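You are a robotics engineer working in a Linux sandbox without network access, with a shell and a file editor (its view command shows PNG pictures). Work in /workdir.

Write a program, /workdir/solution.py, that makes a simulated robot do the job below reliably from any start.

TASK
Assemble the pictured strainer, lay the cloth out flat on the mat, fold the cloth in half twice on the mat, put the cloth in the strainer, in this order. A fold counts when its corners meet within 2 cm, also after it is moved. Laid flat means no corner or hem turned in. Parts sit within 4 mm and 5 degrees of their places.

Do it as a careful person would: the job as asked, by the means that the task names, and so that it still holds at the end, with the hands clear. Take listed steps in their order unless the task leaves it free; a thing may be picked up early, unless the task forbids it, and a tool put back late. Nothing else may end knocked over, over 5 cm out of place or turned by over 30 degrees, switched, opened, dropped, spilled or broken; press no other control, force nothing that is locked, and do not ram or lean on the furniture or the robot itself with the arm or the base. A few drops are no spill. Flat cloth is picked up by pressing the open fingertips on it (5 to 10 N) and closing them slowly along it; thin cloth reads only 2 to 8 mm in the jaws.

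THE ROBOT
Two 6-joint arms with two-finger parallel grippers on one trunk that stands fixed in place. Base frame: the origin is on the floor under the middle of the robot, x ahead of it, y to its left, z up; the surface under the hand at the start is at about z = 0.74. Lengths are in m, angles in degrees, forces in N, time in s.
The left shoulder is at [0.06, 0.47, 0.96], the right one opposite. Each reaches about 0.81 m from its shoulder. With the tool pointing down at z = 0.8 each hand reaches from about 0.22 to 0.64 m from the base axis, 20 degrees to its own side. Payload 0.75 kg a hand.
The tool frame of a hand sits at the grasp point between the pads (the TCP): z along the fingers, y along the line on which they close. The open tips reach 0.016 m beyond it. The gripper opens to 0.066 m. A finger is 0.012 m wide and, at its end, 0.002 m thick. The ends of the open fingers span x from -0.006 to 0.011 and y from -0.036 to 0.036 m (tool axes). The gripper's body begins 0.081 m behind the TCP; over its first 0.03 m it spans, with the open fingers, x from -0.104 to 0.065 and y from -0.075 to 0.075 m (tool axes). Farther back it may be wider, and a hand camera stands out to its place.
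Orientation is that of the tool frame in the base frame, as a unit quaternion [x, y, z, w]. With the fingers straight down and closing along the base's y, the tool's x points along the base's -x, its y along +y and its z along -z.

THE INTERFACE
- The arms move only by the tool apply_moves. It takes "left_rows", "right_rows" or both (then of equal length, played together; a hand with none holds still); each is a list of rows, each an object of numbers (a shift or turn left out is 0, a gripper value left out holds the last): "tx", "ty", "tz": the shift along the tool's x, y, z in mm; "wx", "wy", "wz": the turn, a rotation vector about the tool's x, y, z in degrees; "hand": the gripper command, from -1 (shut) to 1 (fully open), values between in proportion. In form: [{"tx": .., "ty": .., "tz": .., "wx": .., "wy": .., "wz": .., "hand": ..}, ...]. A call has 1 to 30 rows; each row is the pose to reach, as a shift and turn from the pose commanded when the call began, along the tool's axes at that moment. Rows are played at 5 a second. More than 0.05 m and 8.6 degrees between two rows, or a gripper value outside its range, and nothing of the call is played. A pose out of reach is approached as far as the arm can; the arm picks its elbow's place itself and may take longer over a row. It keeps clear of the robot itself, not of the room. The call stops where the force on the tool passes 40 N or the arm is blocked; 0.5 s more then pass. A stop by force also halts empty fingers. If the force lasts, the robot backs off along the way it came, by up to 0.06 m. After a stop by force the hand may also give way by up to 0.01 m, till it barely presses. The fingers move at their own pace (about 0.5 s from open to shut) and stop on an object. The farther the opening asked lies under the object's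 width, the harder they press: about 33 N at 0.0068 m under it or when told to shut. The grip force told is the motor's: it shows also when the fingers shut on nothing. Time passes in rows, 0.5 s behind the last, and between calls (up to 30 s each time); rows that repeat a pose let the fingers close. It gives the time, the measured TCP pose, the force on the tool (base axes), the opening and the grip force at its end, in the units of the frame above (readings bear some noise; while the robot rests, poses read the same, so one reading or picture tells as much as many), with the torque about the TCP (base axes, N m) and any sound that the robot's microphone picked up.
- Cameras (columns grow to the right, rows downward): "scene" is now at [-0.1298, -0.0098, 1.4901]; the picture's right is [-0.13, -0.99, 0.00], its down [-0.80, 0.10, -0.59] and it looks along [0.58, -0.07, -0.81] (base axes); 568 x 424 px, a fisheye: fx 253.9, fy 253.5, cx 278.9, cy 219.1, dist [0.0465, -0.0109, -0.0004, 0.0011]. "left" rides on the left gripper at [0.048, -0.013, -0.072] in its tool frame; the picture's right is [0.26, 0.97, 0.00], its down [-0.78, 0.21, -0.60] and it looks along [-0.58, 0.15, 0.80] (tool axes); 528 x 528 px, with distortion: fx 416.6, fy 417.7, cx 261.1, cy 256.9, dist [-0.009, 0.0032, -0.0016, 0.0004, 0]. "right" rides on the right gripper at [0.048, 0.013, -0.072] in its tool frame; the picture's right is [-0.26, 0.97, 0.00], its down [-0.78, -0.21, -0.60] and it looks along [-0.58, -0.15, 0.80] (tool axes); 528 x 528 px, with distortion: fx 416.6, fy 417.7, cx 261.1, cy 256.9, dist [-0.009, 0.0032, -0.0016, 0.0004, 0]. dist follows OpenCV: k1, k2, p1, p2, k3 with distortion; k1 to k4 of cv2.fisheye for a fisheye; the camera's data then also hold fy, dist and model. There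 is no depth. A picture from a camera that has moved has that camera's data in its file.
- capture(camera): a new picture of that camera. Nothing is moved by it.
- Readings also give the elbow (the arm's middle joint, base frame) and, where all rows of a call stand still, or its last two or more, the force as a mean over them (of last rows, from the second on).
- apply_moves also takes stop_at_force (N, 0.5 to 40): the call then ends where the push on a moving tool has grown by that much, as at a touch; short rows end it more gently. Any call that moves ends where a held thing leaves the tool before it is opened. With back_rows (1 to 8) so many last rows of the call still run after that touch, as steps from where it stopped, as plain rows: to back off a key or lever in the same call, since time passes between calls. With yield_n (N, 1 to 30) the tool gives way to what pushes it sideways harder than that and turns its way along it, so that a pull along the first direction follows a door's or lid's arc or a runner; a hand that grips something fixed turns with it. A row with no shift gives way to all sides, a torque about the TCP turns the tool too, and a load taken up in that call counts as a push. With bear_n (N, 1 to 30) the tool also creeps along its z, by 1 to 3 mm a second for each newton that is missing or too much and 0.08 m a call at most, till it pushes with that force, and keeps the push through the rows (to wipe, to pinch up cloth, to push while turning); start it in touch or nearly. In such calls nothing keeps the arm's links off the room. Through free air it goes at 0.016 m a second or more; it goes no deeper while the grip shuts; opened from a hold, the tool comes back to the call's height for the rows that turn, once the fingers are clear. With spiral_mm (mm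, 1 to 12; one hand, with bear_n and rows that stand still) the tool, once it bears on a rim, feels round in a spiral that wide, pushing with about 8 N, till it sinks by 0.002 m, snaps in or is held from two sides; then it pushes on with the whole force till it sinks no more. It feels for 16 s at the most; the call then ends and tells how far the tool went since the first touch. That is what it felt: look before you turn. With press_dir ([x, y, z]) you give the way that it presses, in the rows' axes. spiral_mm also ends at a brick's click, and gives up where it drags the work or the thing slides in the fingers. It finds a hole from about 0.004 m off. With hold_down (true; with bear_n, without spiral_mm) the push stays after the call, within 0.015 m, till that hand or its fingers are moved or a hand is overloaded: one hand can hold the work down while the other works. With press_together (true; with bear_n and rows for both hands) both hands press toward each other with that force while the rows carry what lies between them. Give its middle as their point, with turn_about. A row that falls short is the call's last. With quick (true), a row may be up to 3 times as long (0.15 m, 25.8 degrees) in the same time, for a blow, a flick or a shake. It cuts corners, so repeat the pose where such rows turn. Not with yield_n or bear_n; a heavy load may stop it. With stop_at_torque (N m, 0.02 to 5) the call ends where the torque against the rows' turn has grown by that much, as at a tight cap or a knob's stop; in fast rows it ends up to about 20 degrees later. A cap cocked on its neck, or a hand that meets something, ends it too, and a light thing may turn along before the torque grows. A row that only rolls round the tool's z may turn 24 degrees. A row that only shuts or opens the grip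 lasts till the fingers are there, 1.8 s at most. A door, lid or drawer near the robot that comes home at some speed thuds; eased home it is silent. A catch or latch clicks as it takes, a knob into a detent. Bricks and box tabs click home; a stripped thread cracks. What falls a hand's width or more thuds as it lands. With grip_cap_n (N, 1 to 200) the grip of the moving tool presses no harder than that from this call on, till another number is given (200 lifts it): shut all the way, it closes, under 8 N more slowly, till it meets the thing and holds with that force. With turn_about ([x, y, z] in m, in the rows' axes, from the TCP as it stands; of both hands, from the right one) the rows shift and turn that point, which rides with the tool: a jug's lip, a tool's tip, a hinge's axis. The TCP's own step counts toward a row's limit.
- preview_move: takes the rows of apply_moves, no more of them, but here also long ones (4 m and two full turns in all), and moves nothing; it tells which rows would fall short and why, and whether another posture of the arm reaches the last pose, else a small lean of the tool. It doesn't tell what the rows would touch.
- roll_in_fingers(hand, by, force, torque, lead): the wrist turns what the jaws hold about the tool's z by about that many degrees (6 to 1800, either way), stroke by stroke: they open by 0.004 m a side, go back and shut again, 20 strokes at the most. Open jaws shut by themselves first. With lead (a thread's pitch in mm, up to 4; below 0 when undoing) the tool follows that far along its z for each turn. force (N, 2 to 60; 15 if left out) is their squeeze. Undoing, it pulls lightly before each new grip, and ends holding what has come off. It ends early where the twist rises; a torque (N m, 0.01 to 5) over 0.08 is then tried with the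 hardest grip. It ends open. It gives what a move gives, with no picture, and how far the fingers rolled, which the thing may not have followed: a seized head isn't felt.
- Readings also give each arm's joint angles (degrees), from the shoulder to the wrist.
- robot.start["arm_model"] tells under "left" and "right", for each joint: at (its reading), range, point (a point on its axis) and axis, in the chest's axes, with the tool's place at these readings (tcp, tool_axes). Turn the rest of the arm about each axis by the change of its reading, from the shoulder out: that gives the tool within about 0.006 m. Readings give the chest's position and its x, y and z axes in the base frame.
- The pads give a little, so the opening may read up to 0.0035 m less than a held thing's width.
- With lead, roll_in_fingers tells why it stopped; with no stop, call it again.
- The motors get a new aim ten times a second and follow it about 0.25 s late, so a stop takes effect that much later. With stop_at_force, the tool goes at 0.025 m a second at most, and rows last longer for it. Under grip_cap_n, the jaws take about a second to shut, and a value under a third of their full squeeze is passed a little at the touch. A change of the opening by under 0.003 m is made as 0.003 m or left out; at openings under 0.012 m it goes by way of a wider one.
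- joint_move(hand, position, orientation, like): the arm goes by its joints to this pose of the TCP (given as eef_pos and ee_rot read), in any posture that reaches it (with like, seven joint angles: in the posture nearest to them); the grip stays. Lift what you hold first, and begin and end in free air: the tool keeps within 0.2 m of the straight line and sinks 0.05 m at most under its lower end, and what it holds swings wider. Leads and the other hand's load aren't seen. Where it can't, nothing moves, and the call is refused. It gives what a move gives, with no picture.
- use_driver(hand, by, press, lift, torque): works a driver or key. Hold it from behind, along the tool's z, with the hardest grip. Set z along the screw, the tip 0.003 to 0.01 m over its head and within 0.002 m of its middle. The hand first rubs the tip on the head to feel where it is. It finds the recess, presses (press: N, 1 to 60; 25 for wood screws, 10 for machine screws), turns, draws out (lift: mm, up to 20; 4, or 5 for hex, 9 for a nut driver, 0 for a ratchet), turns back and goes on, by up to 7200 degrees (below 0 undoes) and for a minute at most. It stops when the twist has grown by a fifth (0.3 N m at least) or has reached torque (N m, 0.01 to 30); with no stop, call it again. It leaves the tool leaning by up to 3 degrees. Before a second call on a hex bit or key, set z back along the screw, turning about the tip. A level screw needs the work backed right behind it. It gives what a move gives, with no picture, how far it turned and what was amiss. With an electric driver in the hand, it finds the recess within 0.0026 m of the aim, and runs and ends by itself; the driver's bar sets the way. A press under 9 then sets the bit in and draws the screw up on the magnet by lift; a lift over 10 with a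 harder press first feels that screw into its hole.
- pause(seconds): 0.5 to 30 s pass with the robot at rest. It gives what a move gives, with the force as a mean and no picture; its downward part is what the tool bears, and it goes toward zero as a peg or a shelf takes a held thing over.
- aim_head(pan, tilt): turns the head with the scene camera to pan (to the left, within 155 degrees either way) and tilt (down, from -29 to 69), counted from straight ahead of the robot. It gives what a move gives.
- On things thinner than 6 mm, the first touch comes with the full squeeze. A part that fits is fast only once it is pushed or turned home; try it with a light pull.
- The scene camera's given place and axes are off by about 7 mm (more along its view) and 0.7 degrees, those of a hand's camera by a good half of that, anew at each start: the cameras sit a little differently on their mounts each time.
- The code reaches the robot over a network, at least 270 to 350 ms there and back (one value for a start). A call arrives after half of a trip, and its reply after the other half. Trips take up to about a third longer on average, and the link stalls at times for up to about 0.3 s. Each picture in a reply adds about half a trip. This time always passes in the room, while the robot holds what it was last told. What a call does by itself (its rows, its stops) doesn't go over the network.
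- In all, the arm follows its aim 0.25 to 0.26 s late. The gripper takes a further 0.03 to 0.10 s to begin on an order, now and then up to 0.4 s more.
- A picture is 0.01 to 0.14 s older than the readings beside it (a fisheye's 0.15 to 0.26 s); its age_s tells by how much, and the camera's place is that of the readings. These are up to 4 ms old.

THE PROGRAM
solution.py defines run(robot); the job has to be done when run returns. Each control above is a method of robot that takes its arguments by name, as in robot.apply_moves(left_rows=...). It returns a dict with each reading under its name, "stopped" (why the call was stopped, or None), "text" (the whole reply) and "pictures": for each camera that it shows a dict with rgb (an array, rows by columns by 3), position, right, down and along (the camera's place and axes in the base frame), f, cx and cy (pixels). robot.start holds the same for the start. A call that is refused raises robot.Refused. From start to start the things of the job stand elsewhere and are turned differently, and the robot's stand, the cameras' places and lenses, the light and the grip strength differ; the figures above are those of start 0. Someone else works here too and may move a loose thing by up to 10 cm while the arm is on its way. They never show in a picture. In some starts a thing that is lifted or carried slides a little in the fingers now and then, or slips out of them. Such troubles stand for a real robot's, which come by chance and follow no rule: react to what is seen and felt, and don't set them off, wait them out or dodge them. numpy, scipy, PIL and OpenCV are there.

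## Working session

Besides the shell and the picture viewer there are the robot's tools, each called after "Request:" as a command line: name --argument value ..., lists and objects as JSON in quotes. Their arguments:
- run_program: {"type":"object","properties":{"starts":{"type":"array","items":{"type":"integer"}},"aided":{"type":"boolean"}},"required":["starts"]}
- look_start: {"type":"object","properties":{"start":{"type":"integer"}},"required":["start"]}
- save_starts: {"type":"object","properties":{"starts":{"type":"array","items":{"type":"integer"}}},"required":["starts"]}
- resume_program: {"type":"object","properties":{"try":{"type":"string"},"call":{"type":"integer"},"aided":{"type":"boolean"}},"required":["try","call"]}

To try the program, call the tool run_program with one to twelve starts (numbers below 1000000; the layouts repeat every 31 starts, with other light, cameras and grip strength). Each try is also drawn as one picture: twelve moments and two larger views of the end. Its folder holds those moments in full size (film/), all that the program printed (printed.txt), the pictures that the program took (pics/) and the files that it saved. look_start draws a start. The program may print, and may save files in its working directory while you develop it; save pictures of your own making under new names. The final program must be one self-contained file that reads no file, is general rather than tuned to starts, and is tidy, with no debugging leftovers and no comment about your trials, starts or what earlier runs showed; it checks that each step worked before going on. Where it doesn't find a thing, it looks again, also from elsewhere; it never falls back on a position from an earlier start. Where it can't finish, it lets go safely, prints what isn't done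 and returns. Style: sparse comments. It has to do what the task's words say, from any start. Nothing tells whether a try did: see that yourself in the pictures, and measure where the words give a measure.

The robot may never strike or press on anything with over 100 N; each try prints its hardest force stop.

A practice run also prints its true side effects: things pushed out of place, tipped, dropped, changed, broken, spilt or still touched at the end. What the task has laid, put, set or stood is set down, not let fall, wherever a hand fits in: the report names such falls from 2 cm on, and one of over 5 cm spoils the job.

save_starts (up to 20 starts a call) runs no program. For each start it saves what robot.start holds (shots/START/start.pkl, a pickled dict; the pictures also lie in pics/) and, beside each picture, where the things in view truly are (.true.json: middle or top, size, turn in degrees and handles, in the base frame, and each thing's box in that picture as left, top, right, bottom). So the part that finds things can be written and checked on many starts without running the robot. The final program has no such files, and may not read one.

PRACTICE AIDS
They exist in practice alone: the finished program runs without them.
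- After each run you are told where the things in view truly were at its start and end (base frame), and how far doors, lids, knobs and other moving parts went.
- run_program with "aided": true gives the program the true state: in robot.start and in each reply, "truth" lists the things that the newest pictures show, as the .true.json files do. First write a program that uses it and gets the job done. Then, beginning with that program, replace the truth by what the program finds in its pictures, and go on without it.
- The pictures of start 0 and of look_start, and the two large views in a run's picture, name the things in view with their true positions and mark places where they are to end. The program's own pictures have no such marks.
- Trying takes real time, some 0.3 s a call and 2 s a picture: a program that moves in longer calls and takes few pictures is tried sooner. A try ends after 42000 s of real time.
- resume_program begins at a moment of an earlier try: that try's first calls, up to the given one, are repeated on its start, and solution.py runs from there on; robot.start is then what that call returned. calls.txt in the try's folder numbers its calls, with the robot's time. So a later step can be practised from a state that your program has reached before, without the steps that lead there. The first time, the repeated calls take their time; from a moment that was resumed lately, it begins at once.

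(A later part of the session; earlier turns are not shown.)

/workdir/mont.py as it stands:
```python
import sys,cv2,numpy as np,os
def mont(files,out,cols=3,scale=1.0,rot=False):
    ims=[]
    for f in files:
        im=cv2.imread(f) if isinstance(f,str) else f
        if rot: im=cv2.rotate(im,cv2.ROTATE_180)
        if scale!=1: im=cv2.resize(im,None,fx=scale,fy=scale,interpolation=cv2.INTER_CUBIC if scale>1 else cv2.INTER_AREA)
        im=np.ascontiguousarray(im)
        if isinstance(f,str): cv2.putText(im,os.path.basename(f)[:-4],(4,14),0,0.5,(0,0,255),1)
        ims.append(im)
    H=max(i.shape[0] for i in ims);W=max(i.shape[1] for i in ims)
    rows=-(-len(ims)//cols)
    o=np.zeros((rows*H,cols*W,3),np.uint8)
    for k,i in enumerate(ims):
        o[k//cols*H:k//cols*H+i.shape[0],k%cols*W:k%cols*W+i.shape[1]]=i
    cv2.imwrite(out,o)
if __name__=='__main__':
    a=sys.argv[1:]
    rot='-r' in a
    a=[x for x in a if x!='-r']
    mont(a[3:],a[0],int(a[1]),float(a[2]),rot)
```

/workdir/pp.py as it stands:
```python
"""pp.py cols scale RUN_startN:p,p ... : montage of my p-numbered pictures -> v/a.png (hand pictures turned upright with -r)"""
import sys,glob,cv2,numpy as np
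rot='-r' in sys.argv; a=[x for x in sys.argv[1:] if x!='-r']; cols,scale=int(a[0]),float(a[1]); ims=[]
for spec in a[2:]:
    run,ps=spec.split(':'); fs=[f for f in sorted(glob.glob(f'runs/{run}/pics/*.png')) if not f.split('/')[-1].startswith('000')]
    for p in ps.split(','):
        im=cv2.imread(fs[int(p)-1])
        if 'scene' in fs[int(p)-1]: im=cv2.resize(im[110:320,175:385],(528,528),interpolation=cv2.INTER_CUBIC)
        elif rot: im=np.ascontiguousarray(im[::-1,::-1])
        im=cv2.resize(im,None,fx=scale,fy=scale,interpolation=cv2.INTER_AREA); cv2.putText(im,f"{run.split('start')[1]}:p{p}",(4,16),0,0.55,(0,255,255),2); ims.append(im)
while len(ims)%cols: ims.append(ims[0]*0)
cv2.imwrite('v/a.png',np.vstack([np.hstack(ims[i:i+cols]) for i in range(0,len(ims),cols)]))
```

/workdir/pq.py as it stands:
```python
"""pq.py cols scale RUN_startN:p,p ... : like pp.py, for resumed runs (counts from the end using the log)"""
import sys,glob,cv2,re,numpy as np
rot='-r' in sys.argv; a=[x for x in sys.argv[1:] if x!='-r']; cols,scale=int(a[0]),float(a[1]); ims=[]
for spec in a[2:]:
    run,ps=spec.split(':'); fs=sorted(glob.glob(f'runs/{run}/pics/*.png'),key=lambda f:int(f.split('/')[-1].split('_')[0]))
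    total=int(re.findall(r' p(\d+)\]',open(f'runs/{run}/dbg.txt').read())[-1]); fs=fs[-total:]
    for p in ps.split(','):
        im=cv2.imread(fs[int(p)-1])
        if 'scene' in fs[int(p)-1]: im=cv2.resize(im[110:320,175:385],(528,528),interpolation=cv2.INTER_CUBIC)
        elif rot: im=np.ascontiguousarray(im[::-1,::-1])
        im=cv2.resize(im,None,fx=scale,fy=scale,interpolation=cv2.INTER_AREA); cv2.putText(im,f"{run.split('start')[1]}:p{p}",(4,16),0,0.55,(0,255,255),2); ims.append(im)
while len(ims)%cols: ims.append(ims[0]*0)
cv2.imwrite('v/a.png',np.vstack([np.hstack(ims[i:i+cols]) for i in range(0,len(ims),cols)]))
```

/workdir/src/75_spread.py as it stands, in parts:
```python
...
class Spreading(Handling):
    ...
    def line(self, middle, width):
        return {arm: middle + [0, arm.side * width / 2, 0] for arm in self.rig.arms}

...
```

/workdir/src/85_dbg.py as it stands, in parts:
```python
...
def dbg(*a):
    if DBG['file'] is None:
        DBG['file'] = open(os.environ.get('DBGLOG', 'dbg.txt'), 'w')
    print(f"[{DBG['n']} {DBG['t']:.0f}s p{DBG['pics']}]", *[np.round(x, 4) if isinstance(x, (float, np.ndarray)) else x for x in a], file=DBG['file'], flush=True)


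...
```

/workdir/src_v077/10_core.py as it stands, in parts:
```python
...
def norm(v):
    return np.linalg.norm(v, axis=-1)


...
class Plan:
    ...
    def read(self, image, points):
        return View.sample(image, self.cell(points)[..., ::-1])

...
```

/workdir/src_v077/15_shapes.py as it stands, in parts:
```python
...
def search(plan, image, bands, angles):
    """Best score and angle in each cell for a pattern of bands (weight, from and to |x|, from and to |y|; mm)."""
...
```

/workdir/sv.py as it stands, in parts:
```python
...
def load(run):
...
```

```bash
cd /workdir && cat > an111.py <<'E'
import sys,glob,re,numpy as np
rows=[]
for pat in sys.argv[1:]:
  for d in sorted(glob.glob(f'runs/{pat}*')):
    try: L=open(d+'/dbg.txt').read().splitlines()
    except: continue
    cur=None;n=0;steps=0
    for l in L:
        if 'STEP open_out' in l or 'STEP lay_by' in l: steps+=1
        if 'square?' in l: sq=l.split('square?')[1]
        if ' FLAT ' in l:
            n+=1; cur=dict(run=d[5:].replace('start','')+f'#{n}',steps=steps,sq=sq,open=l.split('open')[1].split()[0],top=l.split('top')[1].split()[0],sides=l.split('sides')[1],p=re.search(r'p(\d+)\]',l).group(1),z=[])
            rows.append(cur)
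        g=re.search(r'Z (\w+) held (\[.*?\]) free (\[.*?\]) h-f (\[.*?\]).*z (\[.*?\]) most (\d+)',l)
        if cur and g:
            if g.group(1)=='lifted': cur['lift']=g
            if g.group(1)=='seen' and 'f1' not in cur: cur['f1']=g; cur['p1']=re.search(r'p(\d+)\]',l).group(1)
            last=g
        if cur and 'STEP fold_again' in l and 'pre' not in cur: cur['pre']=last
        if cur and 'STEP tauten' in l: cur['t']=1
        if cur and ('AGAIN' in l or 'FINISHED' in l): cur['end']=last; cur['res']='OK' if 'FINISHED' in l else 'x'; cur=None
N=lambda g:[int(np.linalg.norm(eval(g.group(k)))) for k in (2,3)]
for r in sorted([r for r in rows if 'f1' in r],key=lambda r:-max(N(r['f1']))):
    s=lambda x:x.replace(' ','')
    print(r['run'],r['steps'],'p',r['p'],r['p1'],'op',r['open'],r['top'][2:],re.sub(r'\. ?',' ',r['sq'].strip()[2:]).replace(', ',','),'| lift',*([s(r['lift'].group(k)) for k in (2,3)] if 'lift' in r else []),'f1',s(r['f1'].group(2)),s(r['f1'].group(3)),'T' if 't' in r else '',N(r['pre']) if 'pre' in r else '',r['end'].group(6) if 'end' in r else '',r.get('res',''))
E
python3 an111.py 07 | cut -c1-220
```

```text
074_261#3 8 p 152 155 op 0.97 756 0517 [270 275 279 279 ] 0 0055 [2,4,1,1] | lift [11,-15,-9] [-3,-21,21] f1 [-1,-18,12] [-22,-23,5]   291 x
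073_248#1 2 p 73 76 op 1.0 756 0701 [277 280 279 278 ] 0 0074 [7,1,3,2] | lift [26,21,29] [6,16,-5] f1 [-23,18,10] [5,14,1]   287 x
078_292#1 4 p 69 72 op 0.94 758 028 [279 278 262 270 ] 0 0095 [6,3,4,6] | lift [1,-10,26] [2,11,25] f1 [-27,-13,-3] [-21,13,-2]   273 x
072_230#1 9 p 105 108 op 1.0 757 0687 [274 282 278 278 ] 0 0055 [1,0,0,5] | lift [11,-5,2] [14,1,22] f1 [2,-4,0] [-29,-4,3]  [3, 27] 29 OK
077_282#1 5 p 73 76 op 1.0 756 0642 [276 277 279 276 ] 0 006 [4,1,2,1] | lift [5,-7,-2] [28,-8,21] f1 [7,-10,5] [-25,-9,13] T  277 x
070_231#1 10 p 93 96 op 0.97 759 059 [272 277 280 277 ] 0 0074 [1,4,5,4] | lift [30,-23,9] [15,-17,27] f1 [-7,-21,9] [-21,-18,3]   292 x
078_315#1 6 p 85 88 op 0.99 757 0696 [274 278 279 282 ] 0 0076 [5,1,1,1] | lift [23,14,30] [25,20,-2] f1 [-21,14,12] [1,14,6] T [28, 16] 286 x
074_261#2 5 p 135 138 op 0.98 756 048 [275 276 275 274 ] 0 0051 [2,1,1,0] | lift [31,17,23] [10,12,2] f1 [-20,11,14] [-1,14,10]   290 x
070_221#1 5 p 70 73 op 1.0 757 0635 [278 279 276 278 ] 0 0041 [3,1,1,0] | lift [24,9,16] [17,9,2] f1 [-22,11,8] [-2,10,13]  [26, 17] 22 OK
074_255#2 7 p 110 113 op 0.98 761 0655 [271 280 280 278 ] 0 0058 [1,2,0,1] | lift [16,-16,16] [10,0,-4] f1 [-16,-7,18] [2,2,2]   274 x
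074_256#1 3 p 72 75 op 0.99 755 063 [276 278 276 278 ] 0 0056 [3,3,2,2] | lift [14,-3,3] [-1,-10,14] f1 [3,-4,15] [-18,-9,-11]  [15, 20] 30 x
073_253#1 8 p 88 91 op 1.0 756 0753 [274 281 280 279 ] 0 0083 [3,8,2,5] | lift [18,0,6] [19,-4,-6] f1 [-2,0,20] [10,-12,14]   275 x
074_258#2 10 p 128 131 op 0.97 759 0565 [277 275 277 276 ] 0 006 [1,2,2,2] | lift [8,5,3] [0,7,-6] f1 [-9,1,12] [16,10,6]  [15, 19] 24 OK
073_249#1 2 p 62 65 op 0.99 757 0728 [277 281 280 278 ] 0 0057 [0,3,2,3] | lift [9,-4,3] [17,6,7] f1 [-3,-3,9] [-10,0,16]  [9, 18] 8 OK
074_258#1 6 p 85 88 op 0.99 757 059 [277 275 277 278 ] 0 0079 [8,2,1,1] | lift [13,5,-4] [2,6,-4] f1 [5,8,4] [13,11,8]  [9, 18] 21 x
074_261#1 3 p 117 120 op 0.99 756 0422 [276 278 273 271 ] 0 0044 [2,1,1,2] | lift [-5,12,19] [10,13,5] f1 [-16,9,1] [-2,13,12]   283 x
077_287#2 11 p 121 124 op 0.99 759 0696 [276 277 280 279 ] 0 0076 [0,1,1,1] | lift [15,0,8] [6,6,0] f1 [-8,0,17] [-1,5,8] T [16, 9]  
074_255#1 2 p 64 67 op 1.0 76 078 [274 282 281 279 ] 0 0037 [1,1,2,2] | lift [46,0,7] [3,-2,-1] f1 [-2,-4,17] [1,-2,5]  [15, 5] 14 x
070_222#1 4 p 79 82 op 0.99 755 0532 [273 271 280 279 ] 0 006 [2,1,1,0] | lift [21,-5,5] [9,-5,0] f1 [-2,-5,16] [3,-4,2]  [16, 5] 16 OK
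072_232#1 3 p 90 93 op 1.0 756 0724 [273 280 282 278 ] 0 0051 [1,0,3,3] | lift [8,10,3] [32,-1,7] f1 [1,4,8] [-4,4,16]  [8, 16] 14 OK
073_248#2 5 p 93 96 op 0.98 759 0578 [277 273 275 282 ] 0 0077 [4,6,2,4] | lift [20,-2,12] [16,-1,-3] f1 [-11,-6,10] [6,1,4]   270 x
077_284#1 7 p 90 93 op 0.96 757 0589 [265 282 279 278 ] 0 0073 [2,1,0,2] | lift [27,-1,4] [7,-3,1] f1 [-4,-1,16] [-1,-2,5] T [13, 6] 10 OK
073_254#1 2 p 78 81 op 0.96 76 0433 [269 277 278 275 ] 0 007 [5,1,2,2] | lift [25,7,7] [11,-4,4] f1 [-2,-4,11] [-3,-5,14]  [10, 15] 17 OK
078_291#1 2 p 64 67 op 0.98 757 0638 [273 280 282 274 ] 0 0034 [2,1,1,1] | lift [6,-8,-5] [16,-7,9] f1 [-1,-7,4] [-6,-3,14]   274 x
070_201#1 2 p 58 61 op 0.99 755 067 [273 281 280 276 ] 0 0054 [0,2,3,3] | lift [23,-3,6] [16,-5,0] f1 [-3,0,14] [2,-5,4]  [14, 6] 8 OK
073_251#1 6 p 82 85 op 0.99 758 0485 [272 273 276 279 ] 0 0073 [2,3,2,1] | lift [16,-2,-3] [16,6,2] f1 [3,1,5] [0,6,13]   273 x
072_224#1 2 p 81 84 op 0.99 756 068 [276 281 276 278 ] 0 0045 [1,1,2,1] | lift [47,-4,5] [7,-3,0] f1 [-4,-3,12] [0,-2,6]  [12, 7] 10 OK
077_287#1 2 p 64 67 op 1.0 755 0593 [276 273 277 280 ] 0 0066 [0,1,1,1] | lift [10,-1,6] [3,5,0] f1 [-7,-1,12] [-1,4,4] T [13, 4] 9 x
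078_313#1 2 p 61 64 op 0.99 755 0836 [275 283 281 280 ] 0 0055 [3,1,1,2] | lift [12,-1,1] [10,1,3] f1 [0,0,13] [-2,1,10]  [12, 10] 10 OK
078_314#1 3 p 69 72 op 1.0 756 0709 [273 282 279 279 ] 0 0064 [1,2,3,2] | lift [16,-5,1] [12,-2,2] f1 [0,-5,13] [-1,-3,13] T [12, 12] 16 OK
074_259#1 2 p 64 67 op 0.99 756 0705 [275 278 281 279 ] 0 0055 [1,1,1,4] | lift [17,-5,3] [14,-4,3] f1 [-3,-4,11] [0,-2,8]  [12, 8] 14 OK
077_282#2 10 p 109 112 op 0.98 757 0718 [276 280 278 280 ] 0 0047 [2,2,1,2] | lift [3,-5,-1] [9,-1,2] f1 [7,-6,8] [3,1,8] T [12, 8]  
078_291#2 10 p 94 97 op 0.98 756 0464 [270 274 278 276 ] 0 0049 [4,2,2,1] | lift [14,2,-15] [19,5,4] f1 [11,1,5] [-3,4,11]    
070_223#1 2 p 71 74 op 0.97 758 0473 [273 273 276 277 ] 0 0062 [4,1,3,1] | lift [20,3,5] [14,-2,1] f1 [1,-2,11] [0,-3,7]  [11, 7] 16 OK
073_250#1 3 p 75 78 op 0.98 754 061 [275 278 278 276 ] 0 0054 [1,2,1,4] | lift [17,-3,4] [9,-5,3] f1 [1,-4,11] [0,-4,1]  [11, 3] 15 OK
074_257#1 2 p 69 72 op 1.0 757 0686 [274 282 278 276 ] 0 0058 [1,1,0,1] | lift [4,-3,-1] [26,-1,2] f1 [1,-3,3] [0,0,11]  [5, 11] 11 OK
077_281#2 9 p 120 123 op 0.98 755 0461 [270 278 278 273 ] 0 0052 [1,2,2,1] | lift [24,-1,-1] [11,-9,5] f1 [3,-3,6] [-3,-3,11] T [7, 12]  
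077_285#1 2 p 75 78 op 1.0 755 0775 [274 282 282 278 ] 0 0041 [1,0,1,3] | lift [2,-4,-3] [7,-2,2] f1 [5,-5,2] [-3,-2,11] T  280 x
077_288#1 2 p 64 67 op 0.99 756 0602 [277 281 277 273 ] 0 0057 [1,2,4,1] | lift [11,-2,0] [21,0,5] f1 [3,-2,4] [-2,1,11] T [5, 10] 11 x
072_228#2 5 p 107 110 op 1.0 756 0693 [272 282 283 276 ] 0 0045 [1,0,1,4] | lift [1,-5,-1] [20,2,3] f1 [1,-2,2] [0,1,10]  [2, 10] 23 OK
072_229#1 2 p 71 74 op 0.98 755 0465 [273 275 275 278 ] 0 0064 [1,1,0,1] | lift [13,-7,3] [7,-12,2] f1 [2,-8,4] [1,-10,3]  [9, 9] 16 OK
077_281#1 2 p 68 71 op 0.99 755 0693 [273 282 281 275 ] 0 0055 [0,0,1,1] | lift [5,-3,-2] [10,-2,2] f1 [0,-4,6] [-2,-3,10]  [7, 10] 20 x
077_286#1 2 p 62 65 op 0.99 757 0688 [275 283 277 277 ] 0 0041 [1,2,3,1] | lift [8,-1,2] [2,-1,-2] f1 [0,-2,10] [0,-3,1]  [10, 2] 10 OK
077_288#2 4 p 95 98 op 0.98 756 0705 [277 277 279 277 ] 0 0068 [1,1,3,3] | lift [34,-1,3] [1,-2,0] f1 [0,-4,10] [0,-3,3]  [11, 3] 12 OK
078_293#1 2 p 65 68 op 0.96 758 0613 [274 278 278 277 ] 0 0045 [0,1,1,2] | lift [25,-1,3] [5,-3,-3] f1 [-5,-3,9] [1,-3,3] T [10, 3] 15 OK
070_220#1 2 p 58 61 op 0.99 757 0632 [275 278 277 278 ] 0 0053 [3,1,3,0] | lift [31,2,7] [2,1,2] f1 [-3,0,9] [0,3,6]  [9, 7] 8 OK
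072_225#1 2 p 91 94 op 1.0 755 0665 [274 276 283 276 ] 0 0095 [0,1,5,1] | lift [8,-4,3] [2,3,0] f1 [-4,0,9] [3,5,2]  [10, 6] 6 OK
072_226#1 2 p 113 116 op 0.98 756 0659 [271 279 279 279 ] 0 0053 [0,0,1,3] | lift [13,-5,3] [4,-2,1] f1 [-2,-4,8] [-1,-5,7]  [9, 7] 14 OK
073_262#1 3 p 74 77 op 0.99 756 0681 [277 277 278 280 ] 0 0055 [1,1,2,2] | lift [23,2,4] [1,2,-2] f1 [-3,0,9] [3,1,2]  [9, 3] 23 x
074_263#1 2 p 60 63 op 0.99 755 0574 [272 275 278 278 ] 0 0059 [1,0,2,1] | lift [18,-5,2] [7,-3,2] f1 [3,-5,8] [-1,-5,8]  [9, 8] 9 OK
078_312#1 3 p 73 76 op 1.0 755 0682 [276 279 277 279 ] 0 0048 [2,4,4,3] | lift [2,1,-1] [11,-1,0] f1 [-1,2,0] [4,4,8]  [4, 9] 68 x
072_227#1 3 p 68 71 op 1.0 756 0718 [276 279 279 279 ] 0 0036 [4,1,1,2] | lift [5,-3,-8] [1,4,-2] f1 [6,-4,4] [4,4,2]  [6, 6] 8 OK
073_251#2 8 p 100 103 op 0.99 756 0396 [271 271 278 277 ] 0 0076 [6,3,2,1] | lift [22,9,-2] [5,3,4] f1 [4,5,6] [-3,2,1]  [9, 4]  
070_219#1 7 p 74 77 op 0.99 756 0684 [277 273 278 283 ] 0 0074 [2,2,3,1] | lift [13,-4,4] [6,-1,1] f1 [-4,-4,5] [2,1,1]  [7, 2] 45 OK
072_228#1 2 p 80 83 op 1.0 751 0538 [273 275 279 277 ] 0 005 [0,0,1,5] | lift [1,-8,-1] [3,-5,0] f1 [0,-7,3] [2,-4,5]   278 x
073_252#1 7 p 92 95 op 0.98 758 0488 [272 279 275 272 ] 0 0117 [1,3,3,1] | lift [6,-5,-2] [6,-6,0] f1 [0,-5,5] [-1,-6,3]  [7, 7]  
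077_283#1 2 p 72 75 op 0.99 754 0539 [271 277 279 275 ] 0 0044 [1,1,2,1] | lift [2,0,-3] [7,-3,3] f1 [5,1,1] [0,-1,7]  [5, 8] 10 OK
078_289#1 2 p 76 79 op 1.0 754 0693 [274 278 282 276 ] 0 0069 [0,0,4,1] | lift [16,-4,1] [10,1,3] f1 [2,1,2] [-1,3,7] T [2, 7] 11 OK
077_285#2 4 p 99 102 op 0.99 754 073 [271 279 283 279 ] 0 0044 [2,0,3,2] | lift [13,-1,1] [7,-2,-4] f1 [0,0,6] [0,-3,3]  [5, 4] 5 OK
078_290#1 3 p 83 86 op 0.98 757 0621 [273 279 280 276 ] 0 0041 [2,3,1,3] | lift [6,-1,0] [4,-3,-3] f1 [0,-1,5] [0,-3,2]  [5, 2] 15 OK
078_294#1 5 p 83 86 op 0.99 752 0572 [273 277 280 275 ] 0 0057 [1,2,3,0] | lift [14,-7,1] [10,-6,1] f1 [5,-3,0] [3,-3,3]  [5, 4]  
077_279#1 2 p 78 81 op 1.0 755 0688 [277 283 276 276 ] 0 0048 [1,3,4,3] | lift [15,-2,3] [14,-2,1] f1 [2,-2,2] [0,-2,1]  [3, 3] 19 OK
```

```bash
cd /workdir && for v in 060 062 065 069 070 073 077; do echo $v; grep -h "ends = \[near" src_v$v/*.py | cut -c1-190; done; cat > an112.py <<'E'
import sys,glob,re,pickle,numpy as np
rows=[]
for pat in sys.argv[1:]:
  for d in sorted(glob.glob(f'runs/{pat}*')):
    try: L=open(d+'/dbg.txt').read().splitlines(); start,calls,notes=pickle.load(open(d+'/log.pkl','rb'))
    except Exception: continue
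    cur=None;n=0
    for l in L:
        if '] marked open' in l:
            n+=1
            c=np.array(eval(re.search(r'(\[\[.*\]\])',l).group(1)),float)
            cur=dict(run=d[5:].replace('start','')+f'#{n}',c=c,pin=[])
        if cur and '] pinched' in l and 'lift' not in cur: cur['pin'].append((int(l[1:].split()[0]),l))
        g=re.search(r'Z (\w+) held (\[.*?\]) free (\[.*?\]) h-f.*(\[[\d., ]*\])$',l)
        if cur and g:
            if g.group(1)=='lifted': cur['lift']=g
            if g.group(1)=='seen' and 'lift' in cur:
                cur['f1']=g
                my=[k for t,_,k in notes if t=='cal'][-1]['mat'][1,3]
                for arm,side,k in (('left',1,2),('right',-1,3)):
                    pins=[p for p in cur['pin'] if arm in p[1]]
                    T=[q['T'] for t,m,q in notes if t=='play' and q['arm']==arm and m<=pins[-1][0]][-1]
                    T0=[q['T'] for t,m,q in notes if t=='play' and q['arm']==arm and m<=pins[-1][0]-1][-1]
                    f=lambda T:((T[:3,3]+T[:3,2]*0.016)[:2]-[0,my])*1000
                    cs=cur['c'][np.argsort(-side*cur['c'][:,1])[:2]]; cs=cs[np.argsort(cs[:,0])]
                    u=(cs[1]-cs[0])[:2]; Ln=np.linalg.norm(u); u/=Ln
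                    rows.append((cur['run'],arm[0],len(pins),round(Ln),round((f(T0)-cs[0,:2])@u-Ln/2,1),round((f(T)-cs[0,:2])@u-Ln/2,1),round((f(T)-cs[0,:2])@u,1),eval(cur['lift'].group(4))[k-2],eval(cur['lift'].group(k))[2],eval(g.group(k))[0],cs[:,2].astype(int).tolist()))
                cur=None
pickle.dump(rows,open('/tmp/r112.pkl','wb'))
for r in sorted(rows,key=lambda r:r[5]):
    if abs(r[8])>8 or abs(r[9])>9: print(*r)
print(len(rows))
import cv2
im=np.full((620,1240,3),255,np.uint8)
for r in rows:
    for j,y in enumerate((-r[8],r[9])):
        cv2.circle(im,(int(310+620*j+r[5]*15),int(310-y*8)),4 if r[2]==1 else 7,(255,0,0) if r[1]=='l' else (0,0,255),-1 if r[2]==1 else 2)
for j in (0,1):
    for t in range(-15,20,5): cv2.line(im,(310+620*j+t*15,0),(310+620*j+t*15,620),(200,200,200)); cv2.putText(im,str(t),(310+620*j+t*15,610),0,.5,(0,0,0))
for t in range(-30,40,10): cv2.line(im,(0,310-t*8),(1240,310-t*8),(200,200,200)); cv2.putText(im,str(t),(0,310-t*8),0,.5,(0,0,0))
cv2.imwrite('v/a.png',im)
E
python3 an112.py 06 07
```

```text
060
        ends = [near + unit(far - near) * min(norm(far - near) / 2, HALF_SIDE) for near, far in (quad[[0, 3]], quad[[1, 2]])]
062
        ends = [near + unit(far - near) * min(norm(far - near) / 2, HALF_SIDE) for near, far in (quad[[0, 3]], quad[[1, 2]])]
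065
        ends = [near + unit(far - near) * min(norm(far - near) / 2, HALF_SIDE) for near, far in (quad[[0, 3]], quad[[1, 2]])]
069
        ends = [near + unit(far - near) * (min(norm(far - near) / 2, HALF_SIDE) + more) for near, far, more in zip(quad[:2], quad[:1:-1], (0.003, 0.001))]
070
        ends = [near + unit(far - near) * (min(norm(far - near) / 2, HALF_SIDE) + more) for near, far, more in zip(quad[:2], quad[:1:-1], (0.003, 0.001))]
073
        ends = [near + unit(far - near) * (min(norm(far - near) / 2, HALF_SIDE) + more) for near, far, more in zip(quad[:2], quad[:1:-1], (0.003, 0.001))]
077
        ends = [near + unit(far - near) * (min(norm(far - near) / 2, HALF_SIDE) + more) for near, far, more in zip(quad[:2], quad[:1:-1], (0.003, 0.001))]
073_253#1 r 1 265 -1.0 -2.4 130.1 2.1 -6 10 [10, 8]
062_161#1 l 1 274 -1.5 -1.7 135.3 2.1 -5 16 [1, 1]
074_256#1 r 1 272 2.3 -0.7 135.3 2.1 14 -18 [1, 1]
062_162#2 r 1 276 0.6 0.1 138.2 1.9 -1 13 [9, 5]
062_162#1 r 1 270 3.4 1.4 136.6 2.3 11 -4 [1, 16]
078_291#2 l 1 272 4.0 2.0 137.9 2.2 -15 11 [4, 3]
062_165#2 l 1 256 3.5 2.1 130.2 2.1 9 -7 [1, 16]
075_261#1 l 1 274 3.9 2.1 139.1 2.3 24 -26 [1, 1]
077_282#1 r 1 275 3.6 2.1 139.5 2.2 21 -25 [5, 9]
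072_230#1 r 1 273 3.1 2.7 139.2 2.2 22 -29 [1, 9]
062_170#1 r 1 266 4.1 2.8 135.8 2.3 11 -6 [1, 14]
074_258#1 r 1 272 4.4 2.8 138.8 1.9 -4 13 [1, 5]
074_258#2 r 1 274 3.2 2.8 139.8 1.9 -6 16 [1, 1]
076_261#1 l 1 274 3.6 3.4 140.5 2.3 22 -23 [1, 1]
074_261#1 l 1 274 3.5 3.5 140.6 2.3 19 -16 [1, 1]
061_157#1 r 1 266 4.0 3.6 136.6 1.9 10 -10 [1, 14]
060_136#1 l 1 269 4.5 3.8 138.4 2.5 33 -34 [13, 5]
074_261#3 r 1 268 6.2 4.1 138.2 2.3 21 -22 [7, 10]
062_162#2 l 1 264 5.7 4.2 136.3 2.3 11 -7 [8, 16]
074_261#2 l 1 268 7.3 4.2 138.2 2.3 23 -20 [7, 11]
060_129#1 r 1 269 5.3 4.8 139.3 1.8 8 -10 [1, 12]
073_249#1 r 1 270 5.3 5.0 140.0 2.1 7 -10 [5, 12]
061_155#1 r 1 265 6.3 5.2 137.8 2.3 9 -5 [1, 9]
061_160#1 r 1 266 6.2 5.4 138.5 2.0 6 -10 [5, 12]
069_199#1 l 1 271 6.5 5.5 141.0 2.3 21 -18 [3, 11]
078_291#1 r 1 272 7.3 5.8 141.8 2.2 9 -6 [2, 12]
062_187#2 r 1 269 7.8 5.9 140.3 2.2 12 -6 [9, 4]
062_187#1 l 1 267 7.4 6.2 140.0 2.2 9 -5 [2, 14]
070_231#1 r 1 272 8.2 6.2 142.3 2.2 27 -21 [9, 7]
078_292#1 r 1 275 6.8 6.2 143.7 2.0 25 -21 [1, 4]
070_221#1 l 1 271 7.7 6.4 141.9 2.3 16 -22 [5, 12]
074_255#2 l 1 270 7.1 6.4 141.4 2.3 16 -16 [2, 15]
065_189#1 r 1 269 7.7 6.7 141.2 2.2 29 -27 [1, 9]
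074_261#3 l 1 271 7.5 6.7 142.2 2.3 -9 -1 [6, 10]
062_168#2 r 1 266 8.9 7.5 140.3 2.2 9 -10 [4, 9]
073_248#1 l 1 272 7.9 7.5 143.6 2.0 29 -23 [12, 8]
060_127#1 l 1 258 9.1 8.1 137.2 2.2 17 -18 [2, 14]
078_315#1 l 1 267 10.6 8.1 141.6 2.1 30 -21 [12, 12]
061_156#1 r 1 255 10.4 9.6 137.2 1.9 22 -16 [7, 19]
065_195#1 l 1 261 10.8 9.9 140.4 2.2 14 -14 [4, 1]
070_231#1 l 1 261 11.4 10.9 141.5 1.9 9 -7 [1, 15]
078_292#1 l 1 265 13.9 13.3 145.9 2.0 26 -27 [11, 2]
073_248#2 l 1 263 14.1 13.5 145.1 2.0 12 -11 [1, 15]
214
```

View /workdir/v/a.png

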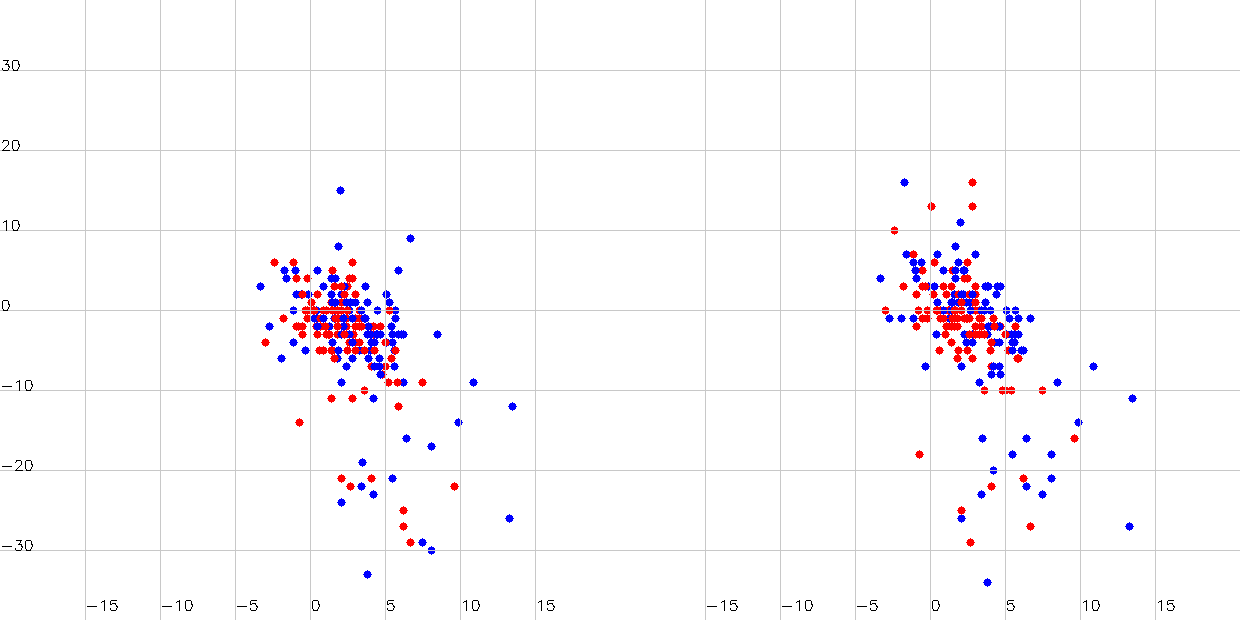

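```bash
cd /workdir && python3 an112.py 05 06 07 >/dev/null; python3 - <<'E'
import pickle,numpy as np
R=pickle.load(open('/tmp/r112.pkl','rb'))
print(len(R))
for name,k,edges in (('from near',6,[120,132,134,135,136,137,138,139,140,141,142,150]),('from mid',5,[-9,-2,-1,0,1,2,3,4,5,6,20])):
    print(name)
    for a,b in zip(edges,edges[1:]):
        s=[r for r in R if a<=r[k]<b]
        if s: print(a,b,len(s),'neg',sum(r[8]>13 for r in s),'pos',sum(r[8]<-10 for r in s),'f1>9',sum(r[9]>9 for r in s),'median f1',np.median([r[9] for r in s]),'lift',np.median([r[8] for r in s]))
for lo,hi in (('050','066'),('066','078'),('078','099')):
  for arm in 'lr':
    s=[r for r in R if lo<=r[0]<hi and r[1]==arm]
    print(lo,hi,arm,len(s),np.mean([r[6] for r in s]).round(1),np.std([r[6] for r in s]).round(1),'neg',sum(r[8]>13 for r in s))
print([r for r in R if r[8]<-10])
E
```

```text
272
from near
120 132 4 neg 0 pos 0 f1>9 1 median f1 5.0 lift -2.0
132 134 3 neg 0 pos 0 f1>9 1 median f1 0.0 lift 1.0
134 135 7 neg 0 pos 0 f1>9 0 median f1 0.0 lift 1.0
135 136 17 neg 1 pos 0 f1>9 2 median f1 -3.0 lift 1.0
136 137 38 neg 2 pos 0 f1>9 0 median f1 -1.5 lift 3.0
137 138 50 neg 2 pos 1 f1>9 1 median f1 0.0 lift 2.0
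138 139 48 neg 3 pos 0 f1>9 2 median f1 -0.5 lift 2.0
139 140 42 neg 3 pos 0 f1>9 2 median f1 -1.0 lift 3.0
140 141 34 neg 3 pos 0 f1>9 0 median f1 -1.0 lift 2.0
141 142 19 neg 5 pos 0 f1>9 0 median f1 -4.0 lift 5.0
142 150 10 neg 4 pos 0 f1>9 0 median f1 -10.0 lift 7.5
from mid
-9 -2 9 neg 0 pos 0 f1>9 2 median f1 3.0 lift -1.0
-2 -1 13 neg 0 pos 0 f1>9 2 median f1 2.0 lift -1.0
-1 0 24 neg 1 pos 0 f1>9 0 median f1 0.0 lift 0.5
0 1 27 neg 0 pos 0 f1>9 1 median f1 0.0 lift 1.0
1 2 42 neg 0 pos 0 f1>9 0 median f1 0.0 lift 1.5
2 3 46 neg 3 pos 1 f1>9 3 median f1 0.0 lift 1.0
3 4 33 neg 3 pos 0 f1>9 1 median f1 -1.0 lift 2.0
4 5 27 neg 2 pos 0 f1>9 0 median f1 -4.0 lift 5.0
5 6 25 neg 2 pos 0 f1>9 0 median f1 -3.0 lift 4.0
6 20 26 neg 12 pos 0 f1>9 0 median f1 -11.5 lift 10.5
050 066 l 64 136.7 2.4 neg 4
050 066 r 64 137.4 1.9 neg 3
066 078 l 61 139.9 1.8 neg 8
066 078 r 61 138.6 1.8 neg 5
078 099 l 11 141.5 1.9 neg 2
078 099 r 11 139.6 1.8 neg 1
[('078_291#2', 'l', 1, 272, np.float64(4.0), np.float64(2.0), np.float64(137.9), 2.2, -15, 11, [4, 3])]
```

```bash
cd /workdir && python3 an104.py 072 073 074 077 078 | sed 's/_start/_/; s/  */ /g; s/, /,/g' | cut -c1-200
```

```text
072_224 [-4.5 -2. 0.5] over [-9 -7] rel [-5 1] pat: held [-7 2] free [ 2 -1] h-f [-5 3] 10 | end 
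072_225 [ 0. -12.5 8. ] over [-6 -3] rel [0 5] pat: held [-3 -4] free [-4 2] h-f [0 7] 10 | end 
072_226 [ 8. -0.5 0.5] over [-17 -9] rel [-4 -1] pat: held [-8 11] free [ 4 -2] h-f [-4 2] 14 | end 
072_227 [ 0. -2.5 3.5] over [-8 0] rel [-4 6] pat: held [-2 5] free [-3 4] h-f [-4 7] 13 | end 
072_228 [ 6. -8.5 12. ] over [-16 1] rel [-11 8] pat: held [-6 5] free [-1 0] h-f [-9 11] 20 | end 
072_229 [ 0. -4.5 7.5] over [-21 -3] rel [-11 3] pat: held [-1 11] free [ 5 -2] h-f [-11 6] 19 | end 
072_230 [ 0. -2.5 -0.5] over [-23 7] rel [-10 14] pat: held [-9 1] free [ 6 -25] h-f [-7 14] 32 | end 
072_232 [ 1.5 -8. 8. ] over [-15 0] rel [-7 0] pat: held [-2 4] free [-2 1] h-f [-6 2] 11 | end 
073_249 [ -5. -11. 11.5] over [-18 1] rel [-2 -2] pat: held [-5 7] free [ 1 -2] h-f [-4 4] 10 | end ('[-3,-2,-3]','[-2,3,1]','[4,-3,2]','8')
073_250 [ 6. -15. 8.] over [-17 3] rel [-14 -3] pat: held [ 0 15] free [ 2 -2] h-f [-5 1] 19 | end ('[-2,-10,-9]','[-3,3,0]','[7,2,6]','15')
073_251 [ 1.5 -5.5 4. ] over [-12 -8] rel [-4 0] pat: held [ 6 -7] free [-2 -1] h-f [-1 5] 16 | end 
073_252 [ 4. -8.5 8. ] over [-14 4] rel [-2 7] pat: held [-8 7] free [ 4 -1] h-f [-1 7] 14 | end 
073_254 [ 2. -1. 2.5] over [-12 -7] rel [-8 0] pat: held [-4 11] free [ 3 -1] h-f [-7 -2] 19 | end ('[0,-6,-6]','[-3,3,5]','[8,4,8]','17')
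073_262 [ 5.5 -6. 6.5] over [-26 2] rel [-15 10] pat: held [-8 11] free [-1 2] h-f [-20 12] 30 | end ('[2,-10,-7]','[0,5,0]','[14,-10,9]','23')
074_255 [ 3.5 -9. 9. ] over [-16 -2] rel [-8 5] pat: held [0 3] free [ 1 -2] h-f [-10 8] 16 | end ('[-3,-3,-7]','[-2,1,1]','[8,-5,6]','14')
074_256 [ 8. -7.5 6. ] over [-17 9] rel [-3 16] pat: held [3 6] free [ 9 -21] h-f [-4 17] 31 | end ('[-2,-6,-8]','[-7,20,-2]','[9,-15,4]','30')
074_257 [ 0. -2. 0.] over [-24 -8] rel [-11 8] pat: held [-3 4] free [1 1] h-f [-9 10] 16 | end ('[-1,-2,-2]','[-1,2,2]','[7,-5,7]','11')
074_258 [ 3. -9. 7.] over [-11 4] rel [-11 6] pat: held [6 3] free [-2 7] h-f [-6 10] 20 | end ('[-12,-5,-1]','[1,-2,1]','[13,-3,8]','21')
074_258 [ 5. -15. 3.5] over [-1 -4] rel [ 2 -6] pat: held [ 0 -29] free [-5 6] h-f [ 2 -8] 28 | end ('[1,22,-6]','[4,-1,1]','[-2,12,1]','24')
074_259 [ 5.5 -11. 3.5] over [-19 3] rel [-7 7] pat: held [-8 7] free [1 0] h-f [-4 10] 17 | end ('[1,-7,-8]','[-2,3,4]','[6,-3,7]','14')
074_263 [ 6.5 -6. 6. ] over [-7 -4] rel [1 1] pat: held [-7 6] free [ 4 -1] h-f [1 1] 9 | end ('[1,-3,-3]','[-4,3,2]','[1,4,4]','9')
077_279 [ 8.5 -1.5 0. ] over [-14 -4] rel [-7 -3] pat: held [-8 18] free [ 2 -2] h-f [-4 -6] 19 | end ('[5,-14,0]','[-3,3,0]','[5,9,9]','19')
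077_281 [ 5. -9. 4.] over [-15 5] rel [-1 13] pat: held [-6 7] free [1 0] h-f [-2 17] 20 | end 
077_281 [ 6.5 -7.5 7.5] over [-14 5] rel [-7 12] pat: held [-11 8] free [ 3 -2] h-f [-7 12] 22 | end 
077_283 [ 3.5 -6. 12.5] over [ -8 -11] rel [-2 -1] pat: held [0 7] free [1 0] h-f [-2 2] 9 | end ('[-2,-7,0]','[-2,1,3]','[3,2,6]','10')
077_284 [ 0.5 -14. 5.5] over [-6 3] rel [0 9] pat: held [-7 3] free [ 2 -1] h-f [0 9] 14 | end ('[1,-5,-9]','[-2,0,2]','[0,-5,4]','10')
077_285 [ 1. -4. 4.5] over [-8 2] rel [1 8] pat: held [-2 4] free [ 1 -2] h-f [0 8] 11 | end ('[-2,-2,-1]','[-4,3,0]','[0,0,3]','5')
077_286 [ 1. -6.5 2.5] over [-10 -4] rel [-4 3] pat: held [-6 5] free [ 2 -4] h-f [-4 3] 11 | end ('[3,-3,-2]','[-5,4,0]','[5,0,5]','10')
077_287 [ 0.5 -6.5 7. ] over [-3 -2] rel [3 4] pat: held [-2 -1] free [-1 0] h-f [4 6] 9 | end 
077_288 [ 4. -10.5 5.5] over [-7 1] rel [2 6] pat: held [-2 5] free [1 1] h-f [3 7] 11 | end 
077_288 [ 3.5 -6.5 6.5] over [-7 -3] rel [0 3] pat: held [-6 6] free [ 2 -2] h-f [0 5] 10 | end ('[-1,-5,-4]','[-4,4,0]','[-2,3,7]','12')
078_289 [ 5.5 -10.5 11.5] over [-12 -12] rel [ 2 -6] pat: held [-3 9] free [-2 2] h-f [ 2 -4] 13 | end ('[-4,-4,-2]','[0,-1,2]','[3,2,8]','11')
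078_290 [ 9.5 -11. 14.5] over [-21 7] rel [-10 12] pat: held [-8 5] free [2 0] h-f [-10 12] 20 | end ('[0,-4,-2]','[-1,3,0]','[10,-7,5]','15')
078_293 [ 7. -10. 13.] over [-19 -1] rel [-9 8] pat: held [-5 4] free [ 4 -3] h-f [-9 8] 17 | end ('[2,-5,-5]','[-3,4,0]','[11,-3,5]','15')
078_294 [ 7. -9. 4.5] over [ 0 -10] rel [ 6 -1] pat: held [-2 8] free [2 2] h-f [ 5 -2] 9 | end 
078_312 [ 7. -6.5 8.5] over [-15 3] rel [-4 11] pat: held [-4 3] free [-1 4] h-f [-4 11] 16 | end 
078_313 [ 5. -8.5 9.5] over [-14 -6] rel [-2 3] pat: held [-4 7] free [0 0] h-f [0 4] 11 | end ('[1,-5,-8]','[-1,3,3]','[4,-2,4]','10')
078_314 [ 5.5 -6.5 16.5] over [-14 -6] rel [4 0] pat: held [-6 14] free [1 2] h-f [6 4] 19 | end ('[0,-11,-8]','[-3,2,1]','[-4,6,5]','16')
[-14. -1.5 -4. 4.5 -4. 5.5 1. -0.5 -4. 6.5] [-13.1 -1.4 -4.3 4.4 -3.9 5. 1.1 -1.1 -3.6 5.9] [6.1 5.3 5.2 5.5 3.9 7.3 2.7 5.7 5.1 5.7]
```

```bash
cd /workdir && grep -nE "FLAT|folded\?|AGAIN" runs/078_start291/dbg.txt | cut -c1-150; cat an102.py | head -50; python3 an102.py 2 1.0 078_start291:67
```

```text
156:[322 583s p64] FLAT open 0.98 top 0.757 [[298, 115, 1], [573, 116, 2], [573, -159, 12], [301, -162, 2]] sides [275 275 272 277]
168:[341 624s p67] folded? 1 0.539 [276.  70. 295. 175.] 0.0453
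169:[341 624s p67] AGAIN 0
317:[645 1277s p94] FLAT open 0.98 top 0.756 [[560, 123, 3], [572, -148, 12], [303, -167, 7], [289, 103, 4]] sides [271 270 270 273]
329:[664 1317s p97] folded? 1 0.5228 [277. 140. 278. 131.] 0.012
import sys,sv,cv2,numpy as np
from mont import mont
m=sv.m; m.dbg=lambda *a:None; m.dbg_sight=lambda s:None
ims=[]
for spec in sys.argv[3:]:
    run,ps=spec.split(':'); mat,get,S=sv.load(run)
    for p in map(int,ps.split(',')):
        i,vs,centre,c=[s for s in S if s[0]==p][-1]
        views=[get(j) for j in vs]; s=m.Sight(views,centre,mat); q,sides,stray=s.rectangle(0.5); q=s.quad()
        for v in views:
            def extra(im,pt):
                for o in s.outline[::3]: cv2.circle(im,pt(o),0,(0,255,0),-1)
                cv2.polylines(im,[np.array([pt(x) for x in q])],True,(255,0,255),1)
            ims.append(sv.draw([v],s.middle,c,f'{run[-3:]} p{v.index} {v.name[0]} {stray*1000:.0f}',0.125,extra))
mont(ims,'/workdir/v/a.png',int(sys.argv[1]),float(sys.argv[2]))
```

View /workdir/v/a.png

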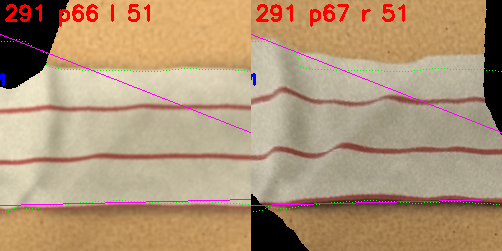

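```bash
cd /workdir && sed 's/0.125,extra/0.24,extra/' an102.py > an102b.py && python3 an102b.py 2 1.0 078_start291:67 && cp v/a.png v/b.png && python3 pq.py 2 0.9 078_start291:66,67 && python3 - <<'E'
import cv2,numpy as np
a,b=cv2.imread('/workdir/v/a.png'),cv2.imread('/workdir/v/b.png')
w=min(a.shape[1],b.shape[1]); cv2.imwrite('/workdir/v/a.png',np.vstack([a[:,:w],b[:,:w]]))
E
```

```text
(no output)
```

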